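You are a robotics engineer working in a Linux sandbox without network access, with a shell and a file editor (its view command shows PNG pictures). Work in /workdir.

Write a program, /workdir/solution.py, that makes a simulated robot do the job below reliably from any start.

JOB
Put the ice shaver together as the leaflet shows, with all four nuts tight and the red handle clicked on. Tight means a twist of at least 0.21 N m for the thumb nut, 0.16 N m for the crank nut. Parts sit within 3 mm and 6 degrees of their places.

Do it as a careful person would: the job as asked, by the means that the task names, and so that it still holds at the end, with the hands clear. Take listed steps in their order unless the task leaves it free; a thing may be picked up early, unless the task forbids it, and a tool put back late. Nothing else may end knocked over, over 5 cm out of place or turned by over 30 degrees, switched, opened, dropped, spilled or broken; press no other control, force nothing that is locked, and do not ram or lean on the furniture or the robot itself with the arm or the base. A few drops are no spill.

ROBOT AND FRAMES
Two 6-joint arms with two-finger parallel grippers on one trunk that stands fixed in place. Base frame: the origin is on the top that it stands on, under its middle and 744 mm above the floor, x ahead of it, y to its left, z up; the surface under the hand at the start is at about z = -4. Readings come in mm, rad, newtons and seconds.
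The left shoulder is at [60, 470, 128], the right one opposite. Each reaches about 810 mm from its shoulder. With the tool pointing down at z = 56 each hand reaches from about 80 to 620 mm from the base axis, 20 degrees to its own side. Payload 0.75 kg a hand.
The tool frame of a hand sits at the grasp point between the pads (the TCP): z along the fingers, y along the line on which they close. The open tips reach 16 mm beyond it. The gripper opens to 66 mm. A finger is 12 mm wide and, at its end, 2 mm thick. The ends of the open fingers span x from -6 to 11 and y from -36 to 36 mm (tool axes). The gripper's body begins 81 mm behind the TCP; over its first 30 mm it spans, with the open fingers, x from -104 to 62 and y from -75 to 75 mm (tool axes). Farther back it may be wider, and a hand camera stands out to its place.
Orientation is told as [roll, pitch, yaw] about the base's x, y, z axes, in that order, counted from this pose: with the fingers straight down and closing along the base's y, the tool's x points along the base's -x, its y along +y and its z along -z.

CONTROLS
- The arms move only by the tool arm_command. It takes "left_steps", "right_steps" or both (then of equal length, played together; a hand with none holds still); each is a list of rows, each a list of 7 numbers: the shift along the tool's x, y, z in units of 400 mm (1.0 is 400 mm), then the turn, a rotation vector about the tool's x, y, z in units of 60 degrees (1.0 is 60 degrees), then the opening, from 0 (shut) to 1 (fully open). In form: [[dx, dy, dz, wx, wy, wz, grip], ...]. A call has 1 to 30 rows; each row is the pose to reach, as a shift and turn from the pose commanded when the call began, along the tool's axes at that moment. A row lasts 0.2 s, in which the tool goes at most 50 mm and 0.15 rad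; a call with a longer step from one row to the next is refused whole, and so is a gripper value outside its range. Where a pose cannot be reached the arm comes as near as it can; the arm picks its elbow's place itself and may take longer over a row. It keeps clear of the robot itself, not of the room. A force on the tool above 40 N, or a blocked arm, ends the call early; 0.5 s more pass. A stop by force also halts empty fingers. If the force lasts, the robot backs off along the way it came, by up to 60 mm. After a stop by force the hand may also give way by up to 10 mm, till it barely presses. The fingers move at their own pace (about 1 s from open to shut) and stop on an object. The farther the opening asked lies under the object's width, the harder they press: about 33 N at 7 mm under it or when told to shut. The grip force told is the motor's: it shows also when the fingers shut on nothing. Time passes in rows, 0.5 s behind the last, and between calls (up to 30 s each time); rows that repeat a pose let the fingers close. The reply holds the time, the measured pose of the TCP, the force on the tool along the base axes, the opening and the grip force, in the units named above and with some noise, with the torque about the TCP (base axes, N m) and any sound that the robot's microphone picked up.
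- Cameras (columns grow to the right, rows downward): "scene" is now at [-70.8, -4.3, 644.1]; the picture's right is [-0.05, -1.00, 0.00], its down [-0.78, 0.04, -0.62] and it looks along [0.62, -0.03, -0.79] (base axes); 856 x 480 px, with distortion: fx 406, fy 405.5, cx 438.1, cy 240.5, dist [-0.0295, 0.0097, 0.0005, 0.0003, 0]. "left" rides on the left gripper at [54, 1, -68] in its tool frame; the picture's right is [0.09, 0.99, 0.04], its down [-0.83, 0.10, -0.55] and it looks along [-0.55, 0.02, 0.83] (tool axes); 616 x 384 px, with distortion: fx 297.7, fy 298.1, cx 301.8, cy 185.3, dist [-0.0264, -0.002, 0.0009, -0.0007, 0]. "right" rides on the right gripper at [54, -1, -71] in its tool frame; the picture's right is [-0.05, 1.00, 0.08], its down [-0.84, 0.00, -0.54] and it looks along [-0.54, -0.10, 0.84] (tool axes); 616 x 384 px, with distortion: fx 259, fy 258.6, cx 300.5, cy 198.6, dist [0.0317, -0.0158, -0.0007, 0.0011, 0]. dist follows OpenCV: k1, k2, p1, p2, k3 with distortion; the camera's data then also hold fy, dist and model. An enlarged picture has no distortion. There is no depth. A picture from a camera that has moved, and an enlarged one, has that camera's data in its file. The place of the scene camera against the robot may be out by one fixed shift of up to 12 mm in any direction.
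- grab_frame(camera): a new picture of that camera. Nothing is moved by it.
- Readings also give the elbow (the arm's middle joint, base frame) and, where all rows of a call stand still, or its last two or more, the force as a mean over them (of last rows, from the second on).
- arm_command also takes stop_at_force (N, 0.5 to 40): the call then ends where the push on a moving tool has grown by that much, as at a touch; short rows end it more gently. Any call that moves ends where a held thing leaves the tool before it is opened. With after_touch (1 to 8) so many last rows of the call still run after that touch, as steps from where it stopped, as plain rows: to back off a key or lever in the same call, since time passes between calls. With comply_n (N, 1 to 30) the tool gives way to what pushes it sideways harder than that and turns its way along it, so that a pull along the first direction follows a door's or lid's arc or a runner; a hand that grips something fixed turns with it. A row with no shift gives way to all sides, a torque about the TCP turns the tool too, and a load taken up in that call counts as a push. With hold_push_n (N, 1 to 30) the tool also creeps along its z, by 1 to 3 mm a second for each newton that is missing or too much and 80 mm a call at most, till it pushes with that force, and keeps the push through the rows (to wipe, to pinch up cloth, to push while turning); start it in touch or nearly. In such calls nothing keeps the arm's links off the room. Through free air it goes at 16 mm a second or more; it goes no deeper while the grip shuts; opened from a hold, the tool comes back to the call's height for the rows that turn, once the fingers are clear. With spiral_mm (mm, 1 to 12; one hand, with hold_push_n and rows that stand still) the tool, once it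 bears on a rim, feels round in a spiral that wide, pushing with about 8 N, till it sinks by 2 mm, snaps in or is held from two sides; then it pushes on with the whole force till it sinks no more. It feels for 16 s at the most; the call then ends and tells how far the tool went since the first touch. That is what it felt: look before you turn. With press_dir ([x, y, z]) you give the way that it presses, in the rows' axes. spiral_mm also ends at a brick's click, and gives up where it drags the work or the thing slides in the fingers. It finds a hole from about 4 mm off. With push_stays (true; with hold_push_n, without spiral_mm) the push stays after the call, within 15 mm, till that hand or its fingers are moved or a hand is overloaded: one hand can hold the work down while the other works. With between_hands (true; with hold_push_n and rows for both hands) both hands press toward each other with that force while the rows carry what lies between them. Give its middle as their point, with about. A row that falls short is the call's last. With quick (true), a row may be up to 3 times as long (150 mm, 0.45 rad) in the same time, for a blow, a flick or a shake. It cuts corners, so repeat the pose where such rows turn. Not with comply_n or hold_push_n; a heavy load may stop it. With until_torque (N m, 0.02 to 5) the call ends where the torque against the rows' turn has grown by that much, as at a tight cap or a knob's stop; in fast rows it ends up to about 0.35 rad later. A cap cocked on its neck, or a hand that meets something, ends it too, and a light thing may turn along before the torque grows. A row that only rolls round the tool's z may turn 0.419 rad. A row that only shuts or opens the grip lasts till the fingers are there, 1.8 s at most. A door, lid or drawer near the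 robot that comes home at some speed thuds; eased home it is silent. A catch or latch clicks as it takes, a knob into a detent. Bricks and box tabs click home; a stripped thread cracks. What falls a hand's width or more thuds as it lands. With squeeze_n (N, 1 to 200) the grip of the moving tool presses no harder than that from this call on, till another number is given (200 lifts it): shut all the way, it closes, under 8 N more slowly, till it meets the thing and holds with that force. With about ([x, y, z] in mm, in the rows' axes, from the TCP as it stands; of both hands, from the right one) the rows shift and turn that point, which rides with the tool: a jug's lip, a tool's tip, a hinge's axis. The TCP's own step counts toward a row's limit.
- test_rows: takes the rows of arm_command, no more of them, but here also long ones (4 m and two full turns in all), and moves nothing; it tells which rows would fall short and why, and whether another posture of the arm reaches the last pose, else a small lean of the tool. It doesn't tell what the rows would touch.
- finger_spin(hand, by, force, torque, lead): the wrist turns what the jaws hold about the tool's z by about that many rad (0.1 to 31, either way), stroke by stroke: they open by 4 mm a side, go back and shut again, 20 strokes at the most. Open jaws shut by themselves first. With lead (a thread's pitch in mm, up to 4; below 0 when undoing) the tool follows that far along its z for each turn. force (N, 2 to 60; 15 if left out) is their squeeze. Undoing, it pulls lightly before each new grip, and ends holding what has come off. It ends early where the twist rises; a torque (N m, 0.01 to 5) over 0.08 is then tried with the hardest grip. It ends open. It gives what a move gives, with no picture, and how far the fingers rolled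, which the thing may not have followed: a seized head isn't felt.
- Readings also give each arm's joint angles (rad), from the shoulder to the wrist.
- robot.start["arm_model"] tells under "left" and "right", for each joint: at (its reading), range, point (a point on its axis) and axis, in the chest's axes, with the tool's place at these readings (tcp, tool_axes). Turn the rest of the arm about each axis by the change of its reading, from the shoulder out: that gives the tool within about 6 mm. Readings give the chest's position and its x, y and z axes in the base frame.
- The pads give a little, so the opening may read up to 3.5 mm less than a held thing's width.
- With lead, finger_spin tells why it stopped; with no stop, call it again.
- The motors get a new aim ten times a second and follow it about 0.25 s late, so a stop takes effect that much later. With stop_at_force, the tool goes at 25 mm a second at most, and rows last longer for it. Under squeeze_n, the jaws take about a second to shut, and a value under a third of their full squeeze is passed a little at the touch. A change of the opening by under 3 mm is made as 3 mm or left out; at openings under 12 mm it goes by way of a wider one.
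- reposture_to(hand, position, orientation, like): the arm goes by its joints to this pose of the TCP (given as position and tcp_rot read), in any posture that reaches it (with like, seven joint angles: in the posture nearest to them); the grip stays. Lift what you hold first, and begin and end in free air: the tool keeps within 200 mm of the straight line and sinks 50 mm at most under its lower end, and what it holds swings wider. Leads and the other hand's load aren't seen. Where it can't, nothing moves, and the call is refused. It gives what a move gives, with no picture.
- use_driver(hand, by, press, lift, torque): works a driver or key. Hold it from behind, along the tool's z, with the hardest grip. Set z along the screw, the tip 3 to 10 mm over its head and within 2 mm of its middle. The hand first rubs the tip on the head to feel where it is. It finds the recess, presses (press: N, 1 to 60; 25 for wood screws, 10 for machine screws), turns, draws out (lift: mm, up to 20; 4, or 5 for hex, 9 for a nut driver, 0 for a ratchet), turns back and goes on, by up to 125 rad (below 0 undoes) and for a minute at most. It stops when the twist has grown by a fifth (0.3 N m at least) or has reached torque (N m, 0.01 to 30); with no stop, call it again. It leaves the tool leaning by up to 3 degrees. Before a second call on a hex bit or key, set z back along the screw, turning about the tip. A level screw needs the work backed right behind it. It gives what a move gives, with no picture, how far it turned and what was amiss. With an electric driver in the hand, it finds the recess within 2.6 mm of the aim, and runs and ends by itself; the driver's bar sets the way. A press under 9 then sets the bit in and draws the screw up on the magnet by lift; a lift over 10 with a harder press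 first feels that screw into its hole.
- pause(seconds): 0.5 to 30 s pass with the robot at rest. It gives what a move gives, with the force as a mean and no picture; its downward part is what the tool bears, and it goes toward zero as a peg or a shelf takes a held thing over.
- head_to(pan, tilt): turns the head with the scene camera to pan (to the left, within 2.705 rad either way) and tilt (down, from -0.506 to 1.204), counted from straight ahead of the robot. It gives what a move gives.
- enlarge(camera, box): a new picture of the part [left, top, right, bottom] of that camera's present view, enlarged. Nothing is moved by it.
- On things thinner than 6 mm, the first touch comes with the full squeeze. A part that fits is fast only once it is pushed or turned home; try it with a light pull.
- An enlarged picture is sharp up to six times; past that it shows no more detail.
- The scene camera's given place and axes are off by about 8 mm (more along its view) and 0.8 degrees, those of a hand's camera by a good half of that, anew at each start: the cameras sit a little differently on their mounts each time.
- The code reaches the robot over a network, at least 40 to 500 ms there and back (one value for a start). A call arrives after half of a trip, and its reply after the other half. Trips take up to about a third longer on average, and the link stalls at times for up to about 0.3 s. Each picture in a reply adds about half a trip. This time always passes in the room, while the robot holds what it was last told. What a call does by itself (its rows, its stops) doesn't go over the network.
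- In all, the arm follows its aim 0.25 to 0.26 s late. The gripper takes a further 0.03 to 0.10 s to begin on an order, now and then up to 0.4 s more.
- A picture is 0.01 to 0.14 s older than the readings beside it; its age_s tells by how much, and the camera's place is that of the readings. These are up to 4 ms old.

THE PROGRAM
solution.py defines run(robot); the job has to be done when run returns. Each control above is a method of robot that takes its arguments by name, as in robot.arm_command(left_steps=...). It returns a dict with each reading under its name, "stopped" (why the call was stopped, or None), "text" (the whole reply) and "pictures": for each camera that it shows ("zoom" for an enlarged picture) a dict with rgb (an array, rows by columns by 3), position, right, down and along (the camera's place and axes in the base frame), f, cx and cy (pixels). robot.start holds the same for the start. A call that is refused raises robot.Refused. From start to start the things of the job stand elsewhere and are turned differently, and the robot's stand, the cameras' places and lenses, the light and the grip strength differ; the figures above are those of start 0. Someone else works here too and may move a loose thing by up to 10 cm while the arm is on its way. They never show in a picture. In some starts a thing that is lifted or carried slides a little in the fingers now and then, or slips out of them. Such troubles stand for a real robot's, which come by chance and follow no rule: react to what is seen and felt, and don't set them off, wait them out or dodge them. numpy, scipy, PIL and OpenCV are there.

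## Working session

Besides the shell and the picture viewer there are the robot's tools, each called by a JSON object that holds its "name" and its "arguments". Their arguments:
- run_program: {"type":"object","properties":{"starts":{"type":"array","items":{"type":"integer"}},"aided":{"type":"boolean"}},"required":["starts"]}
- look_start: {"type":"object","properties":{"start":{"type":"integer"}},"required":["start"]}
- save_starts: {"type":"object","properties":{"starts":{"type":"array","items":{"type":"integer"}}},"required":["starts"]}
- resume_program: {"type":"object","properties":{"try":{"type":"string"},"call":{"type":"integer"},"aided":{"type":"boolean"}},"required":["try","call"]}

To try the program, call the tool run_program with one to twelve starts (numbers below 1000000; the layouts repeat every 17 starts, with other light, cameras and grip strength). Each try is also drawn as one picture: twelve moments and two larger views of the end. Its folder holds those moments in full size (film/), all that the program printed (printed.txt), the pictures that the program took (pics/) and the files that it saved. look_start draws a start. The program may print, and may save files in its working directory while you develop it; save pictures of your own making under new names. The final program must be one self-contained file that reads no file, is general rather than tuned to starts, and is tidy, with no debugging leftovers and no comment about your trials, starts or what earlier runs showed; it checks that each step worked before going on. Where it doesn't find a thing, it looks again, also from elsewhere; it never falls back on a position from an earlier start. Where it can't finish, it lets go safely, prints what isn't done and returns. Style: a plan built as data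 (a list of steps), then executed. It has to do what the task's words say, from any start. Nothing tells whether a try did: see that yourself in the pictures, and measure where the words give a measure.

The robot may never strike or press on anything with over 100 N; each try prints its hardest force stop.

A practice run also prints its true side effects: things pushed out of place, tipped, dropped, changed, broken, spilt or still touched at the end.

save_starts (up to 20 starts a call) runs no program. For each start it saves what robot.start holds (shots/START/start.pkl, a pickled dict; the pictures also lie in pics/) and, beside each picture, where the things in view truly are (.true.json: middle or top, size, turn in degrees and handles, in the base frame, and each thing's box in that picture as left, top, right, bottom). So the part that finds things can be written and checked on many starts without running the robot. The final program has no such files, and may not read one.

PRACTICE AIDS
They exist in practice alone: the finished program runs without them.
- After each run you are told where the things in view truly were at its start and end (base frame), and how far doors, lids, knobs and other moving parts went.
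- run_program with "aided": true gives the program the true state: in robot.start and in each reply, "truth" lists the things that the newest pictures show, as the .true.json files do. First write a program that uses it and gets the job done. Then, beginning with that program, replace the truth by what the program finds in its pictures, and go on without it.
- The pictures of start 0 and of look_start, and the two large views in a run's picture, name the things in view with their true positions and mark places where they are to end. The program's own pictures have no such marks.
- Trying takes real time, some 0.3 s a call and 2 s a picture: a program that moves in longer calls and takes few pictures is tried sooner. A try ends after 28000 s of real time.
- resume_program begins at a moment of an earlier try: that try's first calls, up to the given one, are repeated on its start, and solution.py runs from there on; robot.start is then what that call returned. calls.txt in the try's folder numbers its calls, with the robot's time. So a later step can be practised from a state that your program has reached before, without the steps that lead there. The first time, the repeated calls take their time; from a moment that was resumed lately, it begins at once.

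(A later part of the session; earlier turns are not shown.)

{"name": "run_program", "arguments": {"starts": [0,3,4,7,8,11,13,14,15], "aided": true}}

```text
start 0: the program ran to its end; ended at 2398 s after 1961 calls; force stops 0; side effects: none; picture: runs/049_start0/film.png
truly, at the start (base frame, mm): shaver base middle [351.0, -42.0, 53.0], turned -94.0 degrees; steel ice cup middle [420.0, -330.0, 29.0], turned -54.0 degrees; shaver leg middle [450.0, 342.0, 43.0], turned 14.0 degrees; shaver leg middle [392.0, 310.0, 43.0], turned -58.0 degrees; shaver leg middle [320.0, 347.0, 43.0], turned -179.0 degrees; shaver deck middle [402.0, 197.0, 16.0], turned -52.0 degrees; grating disc middle [415.0, -221.0, 12.0], turned 89.0 degrees; ice chamber middle [277.0, 139.0, 34.0], turned 128.0 degrees; spiked pusher middle [416.0, -401.0, 62.0], turned 128.0 degrees; chamber head middle [341.0, -349.0, 14.0], turned 174.0 degrees; brass bush middle [358.0, -229.0, 15.0], turned 71.0 degrees; crank arm middle [304.0, -253.0, 24.0], turned -98.0 degrees; thumb nut middle [271.0, -331.0, 11.0], turned -20.0 degrees; thumb nut middle [266.0, 274.0, 11.0], turned -10.0 degrees; thumb nut middle [281.0, 225.0, 11.0], turned 10.0 degrees; crank nut middle [264.0, 319.0, 11.0], turned -90.0 degrees
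truly, at the end (base frame, mm): shaver base middle [352.0, -42.0, 53.0], turned -94.0 degrees; steel ice cup middle [352.0, -42.0, 37.0], turned -8.0 degrees; shaver leg middle [311.0, -102.0, 50.0], turned -97.0 degrees; shaver leg middle [320.0, 23.0, 50.0], turned -81.0 degrees; shaver deck middle [369.0, -43.0, 102.0], turned -95.0 degrees; grating disc middle [352.0, -42.0, 105.0], turned 89.0 degrees; ice chamber middle [352.0, -42.0, 131.0], turned 106.0 degrees; spiked pusher middle [352.0, -42.0, 161.0], turned -10.0 degrees; chamber head middle [352.0, -42.0, 165.0], turned -163.0 degrees; brass bush middle [352.0, -42.0, 174.0], turned 96.0 degrees; crank arm middle [323.0, -21.0, 200.0], turned 144.0 degrees; thumb nut middle [311.0, -101.0, 104.0], turned -16.0 degrees; thumb nut middle [320.0, 23.0, 104.0], turned -132.0 degrees; crank nut middle [351.0, -41.0, 214.0], turned -100.0 degrees; crank handle middle [293.0, 1.0, 215.0], turned 37.0 degrees; napkin middle [320.0, 490.0, 15.0], its own corners [[321.0, 471.0, -3.0], [359.0, 396.0, 7.0], [334.0, 381.0, -3.0], [217.0, 579.0, -3.0]], 31% lying open
put the grating disc into the deck: the right arm stopped: stopped in row 4 (right hand): the held thing left the tool; the commanded pose is now the measured one
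put the grating disc into the deck: the disc is not where it was
put the pusher into the chamber: the pusher has left the hand
The ice shaver is put together.

start 3: the program ran to its end; ended at 2431 s after 1944 calls; force stops 0; side effects: none; picture: runs/049_start3/film.png
truly, at the start (base frame, mm): shaver base middle [381.0, -70.0, 60.0], turned -82.0 degrees; steel ice cup middle [294.0, 93.0, 34.0], turned -89.0 degrees; shaver leg middle [449.0, 339.0, 49.0], turned -80.0 degrees; shaver leg middle [410.0, 329.0, 49.0], turned 128.0 degrees; shaver leg middle [365.0, 333.0, 49.0], turned 141.0 degrees; shaver deck middle [426.0, 183.0, 20.0], turned -85.0 degrees; grating disc middle [440.0, -275.0, 14.0], turned -167.0 degrees; ice chamber middle [429.0, -356.0, 39.0], turned -142.0 degrees; spiked pusher middle [440.0, -433.0, 70.0], turned 54.0 degrees; chamber head middle [356.0, -387.0, 17.0], turned 32.0 degrees; brass bush middle [367.0, -268.0, 18.0], turned -141.0 degrees; crank arm middle [302.0, -271.0, 28.0], turned -91.0 degrees; thumb nut middle [276.0, 317.0, 14.0], turned -170.0 degrees; thumb nut middle [291.0, 267.0, 14.0], turned -58.0 degrees; thumb nut middle [278.0, -385.0, 14.0], turned -72.0 degrees; crank nut middle [264.0, 202.0, 14.0], turned 123.0 degrees
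truly, at the end (base frame, mm): shaver base middle [381.0, -70.0, 60.0], turned -81.0 degrees; steel ice cup middle [380.0, -71.0, 42.0], turned -103.0 degrees; shaver leg middle [352.0, -145.0, 57.0], turned 174.0 degrees; shaver leg middle [331.0, -8.0, 57.0], turned 86.0 degrees; shaver deck middle [401.0, -68.0, 114.0], turned -81.0 degrees; grating disc middle [382.0, -71.0, 117.0], turned -108.0 degrees; ice chamber middle [382.0, -72.0, 146.0], turned -153.0 degrees; spiked pusher middle [381.0, -73.0, 179.0], turned 138.0 degrees; chamber head middle [381.0, -72.0, 184.0], turned 64.0 degrees; brass bush middle [381.0, -72.0, 194.0], turned -123.0 degrees; crank arm middle [344.0, -58.0, 222.0], turned 159.0 degrees; thumb nut middle [332.0, -8.0, 117.0], turned 129.0 degrees; thumb nut middle [460.0, -58.0, 117.0], turned -179.0 degrees; thumb nut middle [352.0, -144.0, 117.0], turned -42.0 degrees; crank nut middle [379.0, -72.0, 238.0], turned 41.0 degrees; crank handle middle [305.0, -43.0, 238.0], turned 98.0 degrees
The ice shaver is put together.

start 4: the program ran to its end; ended at 2249 s after 1810 calls; force stops 0; side effects: none; picture: runs/049_start4/film.png
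truly, at the start (base frame, mm): shaver base middle [313.0, -34.0, 53.0], turned -104.0 degrees; steel ice cup middle [251.0, 128.0, 30.0], turned 135.0 degrees; shaver leg middle [389.0, 313.0, 43.0], turned 30.0 degrees; shaver leg middle [338.0, 304.0, 43.0], turned -31.0 degrees; shaver leg middle [283.0, 326.0, 43.0], turned 3.0 degrees; shaver deck middle [361.0, 181.0, 17.0], turned 97.0 degrees; grating disc middle [410.0, -254.0, 13.0], turned 12.0 degrees; ice chamber middle [373.0, -350.0, 34.0], turned -173.0 degrees; spiked pusher middle [348.0, -427.0, 61.0], turned -163.0 degrees; chamber head middle [304.0, -333.0, 16.0], turned -40.0 degrees; brass bush middle [337.0, -235.0, 16.0], turned 58.0 degrees; crank arm middle [272.0, -244.0, 25.0], turned -104.0 degrees; thumb nut middle [231.0, 328.0, 12.0], turned 5.0 degrees; thumb nut middle [224.0, 277.0, 12.0], turned 140.0 degrees; thumb nut middle [234.0, -330.0, 12.0], turned 87.0 degrees; crank nut middle [235.0, 222.0, 12.0], turned -159.0 degrees
truly, at the end (base frame, mm): shaver base middle [313.0, -35.0, 53.0], turned -104.0 degrees; steel ice cup middle [314.0, -35.0, 37.0], turned 117.0 degrees; shaver leg middle [264.0, -84.0, 50.0], turned -12.0 degrees; shaver leg middle [295.0, 32.0, 50.0], turned -62.0 degrees; shaver deck middle [301.0, -48.0, 100.0], turned 135.0 degrees; grating disc middle [314.0, -35.0, 103.0], turned 84.0 degrees; ice chamber middle [314.0, -36.0, 128.0], turned -159.0 degrees; spiked pusher middle [314.0, -36.0, 157.0], turned -156.0 degrees; chamber head middle [314.0, -36.0, 161.0], turned -28.0 degrees; brass bush middle [314.0, -36.0, 170.0], turned 55.0 degrees; crank arm middle [290.0, -11.0, 194.0], turned 134.0 degrees; thumb nut middle [295.0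, 32.0, 102.0], turned 90.0 degrees; thumb nut middle [380.0, -52.0, 102.0], turned -134.0 degrees; thumb nut middle [265.0, -85.0, 102.0], turned -53.0 degrees; crank nut middle [313.0, -34.0, 209.0], turned 113.0 degrees; crank handle middle [264.0, 15.0, 209.0], turned 58.0 degrees
The ice shaver is put together.

start 7: the program ran to its end; ended at 2165 s after 1596 calls; force stops 0; side effects: none; picture: runs/049_start7/film.png
truly, at the start (base frame, mm): shaver base middle [381.0, -116.0, 58.0], turned -87.0 degrees; steel ice cup middle [439.0, -365.0, 31.0], turned -121.0 degrees; shaver leg middle [484.0, 248.0, 46.0], turned 137.0 degrees; shaver leg middle [422.0, 259.0, 46.0], turned 46.0 degrees; shaver leg middle [361.0, 294.0, 46.0], turned 57.0 degrees; shaver deck middle [435.0, 109.0, 17.0], turned 88.0 degrees; grating disc middle [458.0, -285.0, 12.0], turned -42.0 degrees; ice chamber middle [304.0, 48.0, 36.0], turned 178.0 degrees; spiked pusher middle [430.0, -474.0, 67.0], turned -129.0 degrees; chamber head middle [363.0, -410.0, 15.0], turned -99.0 degrees; brass bush middle [375.0, -280.0, 15.0], turned -24.0 degrees; crank arm middle [303.0, -301.0, 26.0], turned -95.0 degrees; thumb nut middle [301.0, 277.0, 11.0], turned -52.0 degrees; thumb nut middle [285.0, 201.0, 11.0], turned 94.0 degrees; thumb nut middle [302.0, 141.0, 11.0], turned -110.0 degrees; crank nut middle [273.0, -410.0, 11.0], turned -52.0 degrees
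truly, at the end (base frame, mm): shaver base middle [381.0, -116.0, 58.0], turned -87.0 degrees; steel ice cup middle [382.0, -115.0, 40.0], turned -137.0 degrees; shaver leg middle [344.0, -188.0, 55.0], turned 68.0 degrees; shaver leg middle [336.0, -49.0, 55.0], turned -31.0 degrees; shaver leg middle [461.0, -111.0, 55.0], turned -31.0 degrees; shaver deck middle [372.0, -134.0, 112.0], turned 153.0 degrees; grating disc middle [381.0, -116.0, 115.0], turned 2.0 degrees; ice chamber middle [381.0, -117.0, 144.0], turned 141.0 degrees; spiked pusher middle [381.0, -117.0, 178.0], turned 60.0 degrees; chamber head middle [381.0, -117.0, 182.0], turned -73.0 degrees; brass bush middle [381.0, -117.0, 193.0], turned -30.0 degrees; crank arm middle [346.0, -100.0, 221.0], turned 153.0 degrees; thumb nut middle [345.0, -188.0, 115.0], turned -122.0 degrees; thumb nut middle [337.0, -49.0, 115.0], turned 150.0 degrees; thumb nut middle [461.0, -112.0, 115.0], turned 156.0 degrees; crank nut middle [380.0, -116.0, 237.0], turned -133.0 degrees
The ice shaver is put together.

start 8: the program ran to its end; ended at 2111 s after 1776 calls; force stops 0; side effects: none; picture: runs/049_start8/film.png
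truly, at the start (base frame, mm): shaver base middle [345.0, -134.0, 53.0], turned -92.0 degrees; steel ice cup middle [269.0, 52.0, 29.0], turned -44.0 degrees; shaver leg middle [423.0, 241.0, 42.0], turned -153.0 degrees; shaver leg middle [360.0, 243.0, 42.0], turned -83.0 degrees; shaver leg middle [321.0, 235.0, 42.0], turned -130.0 degrees; shaver deck middle [370.0, 113.0, 16.0], turned 97.0 degrees; grating disc middle [325.0, -404.0, 11.0], turned -174.0 degrees; ice chamber middle [400.0, -415.0, 33.0], turned 76.0 degrees; spiked pusher middle [394.0, -485.0, 61.0], turned -60.0 degrees; chamber head middle [408.0, -334.0, 14.0], turned -71.0 degrees; brass bush middle [323.0, -307.0, 14.0], turned 49.0 degrees; crank arm middle [281.0, -328.0, 24.0], turned -95.0 degrees; thumb nut middle [265.0, 194.0, 11.0], turned 117.0 degrees; thumb nut middle [255.0, -436.0, 11.0], turned -106.0 degrees; thumb nut middle [241.0, 140.0, 11.0], turned -75.0 degrees; crank nut middle [254.0, 237.0, 11.0], turned 71.0 degrees
truly, at the end (base frame, mm): shaver base middle [345.0, -134.0, 53.0], turned -92.0 degrees; steel ice cup middle [345.0, -134.0, 36.0], turned -131.0 degrees; shaver leg middle [307.0, -195.0, 50.0], turned 103.0 degrees; shaver leg middle [311.0, -70.0, 50.0], turned -174.0 degrees; shaver leg middle [417.0, -136.0, 50.0], turned 70.0 degrees; shaver deck middle [336.0, -118.0, 102.0], turned 28.0 degrees; grating disc middle [345.0, -134.0, 105.0], turned -129.0 degrees; ice chamber middle [345.0, -134.0, 131.0], turned 69.0 degrees; spiked pusher middle [345.0, -134.0, 161.0], turned 65.0 degrees; chamber head middle [345.0, -134.0, 165.0], turned -50.0 degrees; brass bush middle [345.0, -134.0, 174.0], turned 100.0 degrees; crank arm middle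 [315.0, -113.0, 200.0], turned 146.0 degrees; thumb nut middle [311.0, -70.0, 104.0], turned -44.0 degrees; thumb nut middle [307.0, -195.0, 104.0], turned 165.0 degrees; thumb nut middle [417.0, -136.0, 104.0], turned 108.0 degrees; crank nut middle [344.0, -133.0, 215.0], turned 15.0 degrees
The ice shaver is put together.

start 11: the program ran to its end; ended at 1151 s after 890 calls; force stops 0; side effects: none; picture: runs/049_start11/film.png
truly, at the start (base frame, mm): shaver base middle [323.0, -98.0, 58.0], turned -100.0 degrees; steel ice cup middle [268.0, 85.0, 32.0], turned -10.0 degrees; shaver leg middle [456.0, 283.0, 47.0], turned -84.0 degrees; shaver leg middle [424.0, 290.0, 47.0], turned -18.0 degrees; shaver leg middle [379.0, 281.0, 47.0], turned -130.0 degrees; shaver deck middle [396.0, 138.0, 19.0], turned 96.0 degrees; grating disc middle [362.0, -254.0, 13.0], turned 112.0 degrees; ice chamber middle [362.0, -342.0, 38.0], turned 145.0 degrees; spiked pusher middle [376.0, -443.0, 68.0], turned -10.0 degrees; chamber head middle [297.0, -378.0, 17.0], turned -8.0 degrees; brass bush middle [303.0, -262.0, 17.0], turned 166.0 degrees; crank arm middle [235.0, -291.0, 27.0], turned -88.0 degrees; thumb nut middle [289.0, 295.0, 13.0], turned -25.0 degrees; thumb nut middle [216.0, -399.0, 13.0], turned -103.0 degrees; thumb nut middle [287.0, 170.0, 13.0], turned -51.0 degrees; crank nut middle [283.0, 248.0, 13.0], turned 170.0 degrees
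truly, at the end (base frame, mm): shaver base middle [325.0, -100.0, 58.0], turned -102.0 degrees; steel ice cup middle [325.0, -102.0, 41.0], turned -41.0 degrees; shaver leg middle [273.0, -158.0, 55.0], turned 177.0 degrees; shaver leg middle [301.0, -26.0, 55.0], turned -52.0 degrees; shaver leg middle [401.0, -116.0, 55.0], turned 89.0 degrees; shaver deck middle [319.0, -82.0, 111.0], turned 18.0 degrees; grating disc middle [362.0, -254.0, 13.0], turned 112.0 degrees; ice chamber middle [362.0, -342.0, 38.0], turned 145.0 degrees; spiked pusher middle [376.0, -443.0, 68.0], turned -10.0 degrees; chamber head middle [297.0, -378.0, 17.0], turned -8.0 degrees; brass bush middle [303.0, -262.0, 17.0], turned 166.0 degrees; crank arm middle [235.0, -291.0, 27.0], turned -88.0 degrees; thumb nut middle [114.0, 0.0, 5.0], turned 7.0 degrees; thumb nut middle [216.0, -399.0, 13.0], turned -103.0 degrees; thumb nut middle [401.0, -116.0, 123.0], turned -162.0 degrees; crank nut middle [283.0, 248.0, 13.0], turned 170.0 degrees
put the deck onto the legs: the deck is not where it was
put thumb nut 1 onto its rod: the thumb nut does not go home
put thumb nut 1 onto its rod: the right arm stopped: stopped in row 6 (right hand): the held thing left the tool; the commanded pose is now the measured one
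put thumb nut 1 onto its rod: the thumb nut does not go in
put thumb nut 1 onto its rod: the thumb nut does not go in
put thumb nut 1 onto its rod: the thumb nut does not go in
put thumb nut 1 onto its rod: the thumb nut does not go in
Not done: put thumb nut 1 onto its rod; tighten thumb nut 1; put thumb nut 2 onto its rod; tighten thumb nut 2; put thumb nut 3 onto its rod; tighten thumb nut 3; put the grating disc into the deck; put the chamber onto the disc; put the pusher into the chamber; put the head onto the chamber; put the bush into the head; press the bush home; put the crank onto the shaft; put the crank nut onto the shaft; put the handle onto the crank; click the handle on; tighten the crank nut; take the hands clear and look the shaver over

start 13: the program ran to its end; ended at 2440 s after 1985 calls; force stops 0; side effects: none; picture: runs/049_start13/film.png
truly, at the start (base frame, mm): shaver base middle [352.0, -62.0, 55.0], turned -80.0 degrees; steel ice cup middle [285.0, 125.0, 31.0], turned -68.0 degrees; shaver leg middle [449.0, 284.0, 45.0], turned 26.0 degrees; shaver leg middle [397.0, 325.0, 45.0], turned 145.0 degrees; shaver leg middle [336.0, 331.0, 45.0], turned 134.0 degrees; shaver deck middle [403.0, 192.0, 19.0], turned -84.0 degrees; grating disc middle [318.0, -332.0, 14.0], turned -60.0 degrees; ice chamber middle [409.0, -319.0, 36.0], turned 34.0 degrees; spiked pusher middle [379.0, -401.0, 63.0], turned -105.0 degrees; chamber head middle [405.0, -228.0, 17.0], turned 179.0 degrees; brass bush middle [347.0, -237.0, 17.0], turned -32.0 degrees; crank arm middle [305.0, -220.0, 26.0], turned -90.0 degrees; thumb nut middle [288.0, 322.0, 13.0], turned -10.0 degrees; thumb nut middle [265.0, 277.0, 13.0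], turned -129.0 degrees; thumb nut middle [287.0, 197.0, 13.0], turned -80.0 degrees; crank nut middle [248.0, -327.0, 13.0], turned -31.0 degrees
truly, at the end (base frame, mm): shaver base middle [351.0, -62.0, 55.0], turned -80.0 degrees; steel ice cup middle [351.0, -62.0, 39.0], turned -83.0 degrees; shaver leg middle [326.0, -130.0, 52.0], turned -68.0 degrees; shaver leg middle [306.0, -8.0, 52.0], turned 97.0 degrees; shaver leg middle [422.0, -50.0, 52.0], turned 25.0 degrees; shaver deck middle [369.0, -59.0, 103.0], turned -80.0 degrees; grating disc middle [353.0, -62.0, 106.0], turned -16.0 degrees; ice chamber middle [352.0, -63.0, 132.0], turned 62.0 degrees; spiked pusher middle [352.0, -63.0, 162.0], turned -173.0 degrees; chamber head middle [352.0, -63.0, 166.0], turned -167.0 degrees; brass bush middle [352.0, -62.0, 175.0], turned -4.0 degrees; crank arm middle [319.0, -50.0, 200.0], turned 158.0 degrees; thumb nut middle [327.0, -129.0, 106.0], turned 66.0 degrees; thumb nut middle [306.0, -8.0, 106.0], turned 70.0 degrees; thumb nut middle [422.0, -50.0, 106.0], turned -46.0 degrees; crank nut middle [350.0, -62.0, 215.0], turned 125.0 degrees
put thumb nut 3 onto its rod: the thumb nut is not where it was
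The ice shaver is put together.

start 14: the program ran to its end; ended at 3008 s after 2106 calls; force stops 0; side effects: none; picture: runs/049_start14/film.png
truly, at the start (base frame, mm): shaver base middle [369.0, -111.0, 59.0], turned -85.0 degrees; steel ice cup middle [281.0, 58.0, 34.0], turned 94.0 degrees; shaver leg middle [476.0, 247.0, 48.0], turned -63.0 degrees; shaver leg middle [393.0, 251.0, 48.0], turned 165.0 degrees; shaver leg middle [322.0, 267.0, 48.0], turned -90.0 degrees; shaver deck middle [401.0, 132.0, 21.0], turned 85.0 degrees; grating disc middle [402.0, -268.0, 16.0], turned -7.0 degrees; ice chamber middle [403.0, -351.0, 39.0], turned -72.0 degrees; spiked pusher middle [399.0, -479.0, 68.0], turned -63.0 degrees; chamber head middle [334.0, -403.0, 19.0], turned -63.0 degrees; brass bush middle [346.0, -278.0, 20.0], turned 25.0 degrees; crank arm middle [280.0, -302.0, 29.0], turned -91.0 degrees; thumb nut middle [279.0, 256.0, 15.0], turned -7.0 degrees; thumb nut middle [252.0, 217.0, 15.0], turned -111.0 degrees; thumb nut middle [270.0, 157.0, 15.0], turned -45.0 degrees; crank nut middle [263.0, -408.0, 15.0], turned 107.0 degrees
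truly, at the end (base frame, mm): shaver base middle [369.0, -111.0, 59.0], turned -85.0 degrees; steel ice cup middle [368.0, -109.0, 42.0], turned 80.0 degrees; shaver leg middle [337.0, -179.0, 57.0], turned -154.0 degrees; shaver leg middle [326.0, -50.0, 57.0], turned 137.0 degrees; shaver deck middle [359.0, -95.0, 110.0], turned 35.0 degrees; grating disc middle [370.0, -111.0, 113.0], turned -7.0 degrees; ice chamber middle [371.0, -111.0, 141.0], turned -47.0 degrees; spiked pusher middle [371.0, -112.0, 172.0], turned 19.0 degrees; chamber head middle [371.0, -112.0, 176.0], turned -25.0 degrees; brass bush middle [371.0, -112.0, 186.0], turned 19.0 degrees; crank arm middle [337.0, -96.0, 213.0], turned 155.0 degrees; thumb nut middle [337.0, -179.0, 113.0], turned -151.0 degrees; thumb nut middle [326.0, -49.0, 113.0], turned 117.0 degrees; thumb nut middle [444.0, -104.0, 113.0], turned -147.0 degrees; crank nut middle [369.0, -111.0, 228.0], turned -99.0 degrees; crank handle middle [301.0, -80.0, 229.0], turned -43.0 degrees
put the cup into the base: the cup is not where it was
tighten the crank nut: the crank nut does not come tight
The ice shaver is put together.

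start 15: the program ran to its end; ended at 2239 s after 1791 calls; force stops 0; side effects: none; picture: runs/049_start15/film.png
truly, at the start (base frame, mm): shaver base middle [280.0, -139.0, 56.0], turned -82.0 degrees; steel ice cup middle [334.0, -409.0, 31.0], turned -1.0 degrees; shaver leg middle [410.0, 240.0, 45.0], turned -177.0 degrees; shaver leg middle [350.0, 250.0, 45.0], turned -28.0 degrees; shaver leg middle [297.0, 251.0, 45.0], turned 79.0 degrees; shaver deck middle [354.0, 115.0, 18.0], turned -93.0 degrees; grating disc middle [341.0, -323.0, 13.0], turned -84.0 degrees; ice chamber middle [220.0, 82.0, 36.0], turned -106.0 degrees; spiked pusher middle [333.0, -502.0, 65.0], turned -53.0 degrees; chamber head middle [260.0, -395.0, 16.0], turned -147.0 degrees; brass bush middle [259.0, -328.0, 16.0], turned -69.0 degrees; crank arm middle [205.0, -329.0, 26.0], turned -90.0 degrees; thumb nut middle [232.0, 254.0, 12.0], turned -107.0 degrees; thumb nut middle [222.0, 213.0, 12.0], turned 6.0 degrees; thumb nut middle [230.0, 169.0, 12.0], turned -8.0 degrees; crank nut middle [214.0, -433.0, 12.0], turned 59.0 degrees
truly, at the end (base frame, mm): shaver base middle [280.0, -140.0, 56.0], turned -82.0 degrees; steel ice cup middle [281.0, -139.0, 39.0], turned 28.0 degrees; shaver leg middle [252.0, -209.0, 53.0], turned 171.0 degrees; shaver leg middle [234.0, -81.0, 53.0], turned -72.0 degrees; shaver leg middle [354.0, -130.0, 53.0], turned 22.0 degrees; shaver deck middle [298.0, -137.0, 107.0], turned -82.0 degrees; grating disc middle [280.0, -140.0, 110.0], turned -24.0 degrees; ice chamber middle [280.0, -140.0, 137.0], turned -127.0 degrees; spiked pusher middle [279.0, -140.0, 168.0], turned -178.0 degrees;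 chamber head middle [279.0, -140.0, 172.0], turned -122.0 degrees; brass bush middle [278.0, -140.0, 182.0], turned -30.0 degrees; crank arm middle [244.0, -126.0, 208.0], turned 157.0 degrees; thumb nut middle [252.0, -209.0, 109.0], turned -35.0 degrees; thumb nut middle [234.0, -81.0, 109.0], turned -10.0 degrees; thumb nut middle [354.0, -130.0, 109.0], turned 89.0 degrees; crank nut middle [277.0, -140.0, 224.0], turned -54.0 degrees
put the deck onto the legs: the deck is not where it was
put the crank nut onto the shaft: the right arm stopped: out of reach
put the crank nut onto the shaft: the right arm stopped: out of reach
The ice shaver is put together.
```

```bash
cd /workdir; grep Mem /tmp/mem.log | awk '{print $3}' | sort -n | tail -1; for d in $(ls runs | grep ^049); do echo $d $(grep STATE runs/$d/notes.txt | tail -1) $(ls -l --time-style=+%T runs/$d/state*.pkl | awk '{print $6}' | sort | sed -n '1p;$p'); grep -A8 CRASH runs/$d/notes.txt | tail -5; done
```

```text
2253
049_start0 [1961] === STATE take the hands clear and look the shaver over t 2397.5 cpu 287 MB 304 00:06:08 23:59:24
049_start11 [890] === STATE let go safely t 1151.3 cpu 150 MB 333 00:02:12 23:56:19
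049_start13 [1985] === STATE take the hands clear and look the shaver over t 2439.7 cpu 241 MB 293 00:01:22 23:59:32
049_start14 [2106] === STATE take the hands clear and look the shaver over t 3007.6 cpu 253 MB 318 00:06:00 23:59:09
049_start15 [1791] === STATE take the hands clear and look the shaver over t 2239.0 cpu 258 MB 337 00:03:02 23:55:42
049_start3 [1944] === STATE take the hands clear and look the shaver over t 2430.6 cpu 250 MB 290 00:00:09 23:58:26
049_start4 [1810] === STATE take the hands clear and look the shaver over t 2248.6 cpu 245 MB 292 00:04:41 23:57:06
049_start7 [1596] === STATE take the hands clear and look the shaver over t 2164.9 cpu 230 MB 291 00:05:32 23:58:12
049_start8 [1776] === STATE take the hands clear and look the shaver over t 2110.9 cpu 242 MB 293 00:01:47 23:54:05
```

```bash
cd /workdir; ls; ls src dev exp; wc -l src/*; ls -d */ | head -50; ls tries 2>/dev/null | tail -20
```

```text
dev
exp
old
pics
runs
shots
solution.py
src
start0
dev:
a.jpg
a.png
an1.py
an2.py
an3.py
at.sh
b.jpg
b.png
bodies.pkl
build.sh
c.png
cal.py
cal16.pkl
cal3.pkl
cal5.pkl
dry.py
fing.py
last.sh
m0.png
m1.png
mont.py
nut.py
ov.py
post.py
reach.py
screws.py
stiff.py
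sub.py
sv.py
t.py
tools.py
top.py
track.py
tray.py
x0.py

exp:
harness.py
r.py
survey_log.py

src:
10_geometry.py
20_shapes.py
25_parts.py
30_vision.py
40_arms.py
50_bench.py
60_cell.py
70_fitter.py
80_plan.py
  101 src/10_geometry.py
  135 src/20_shapes.py
  101 src/25_parts.py
  259 src/30_vision.py
  343 src/40_arms.py
  192 src/50_bench.py
  250 src/60_cell.py
  592 src/70_fitter.py
   74 src/80_plan.py
 2047 total
dev/
exp/
old/
pics/
runs/
shots/
src/
start0/
```

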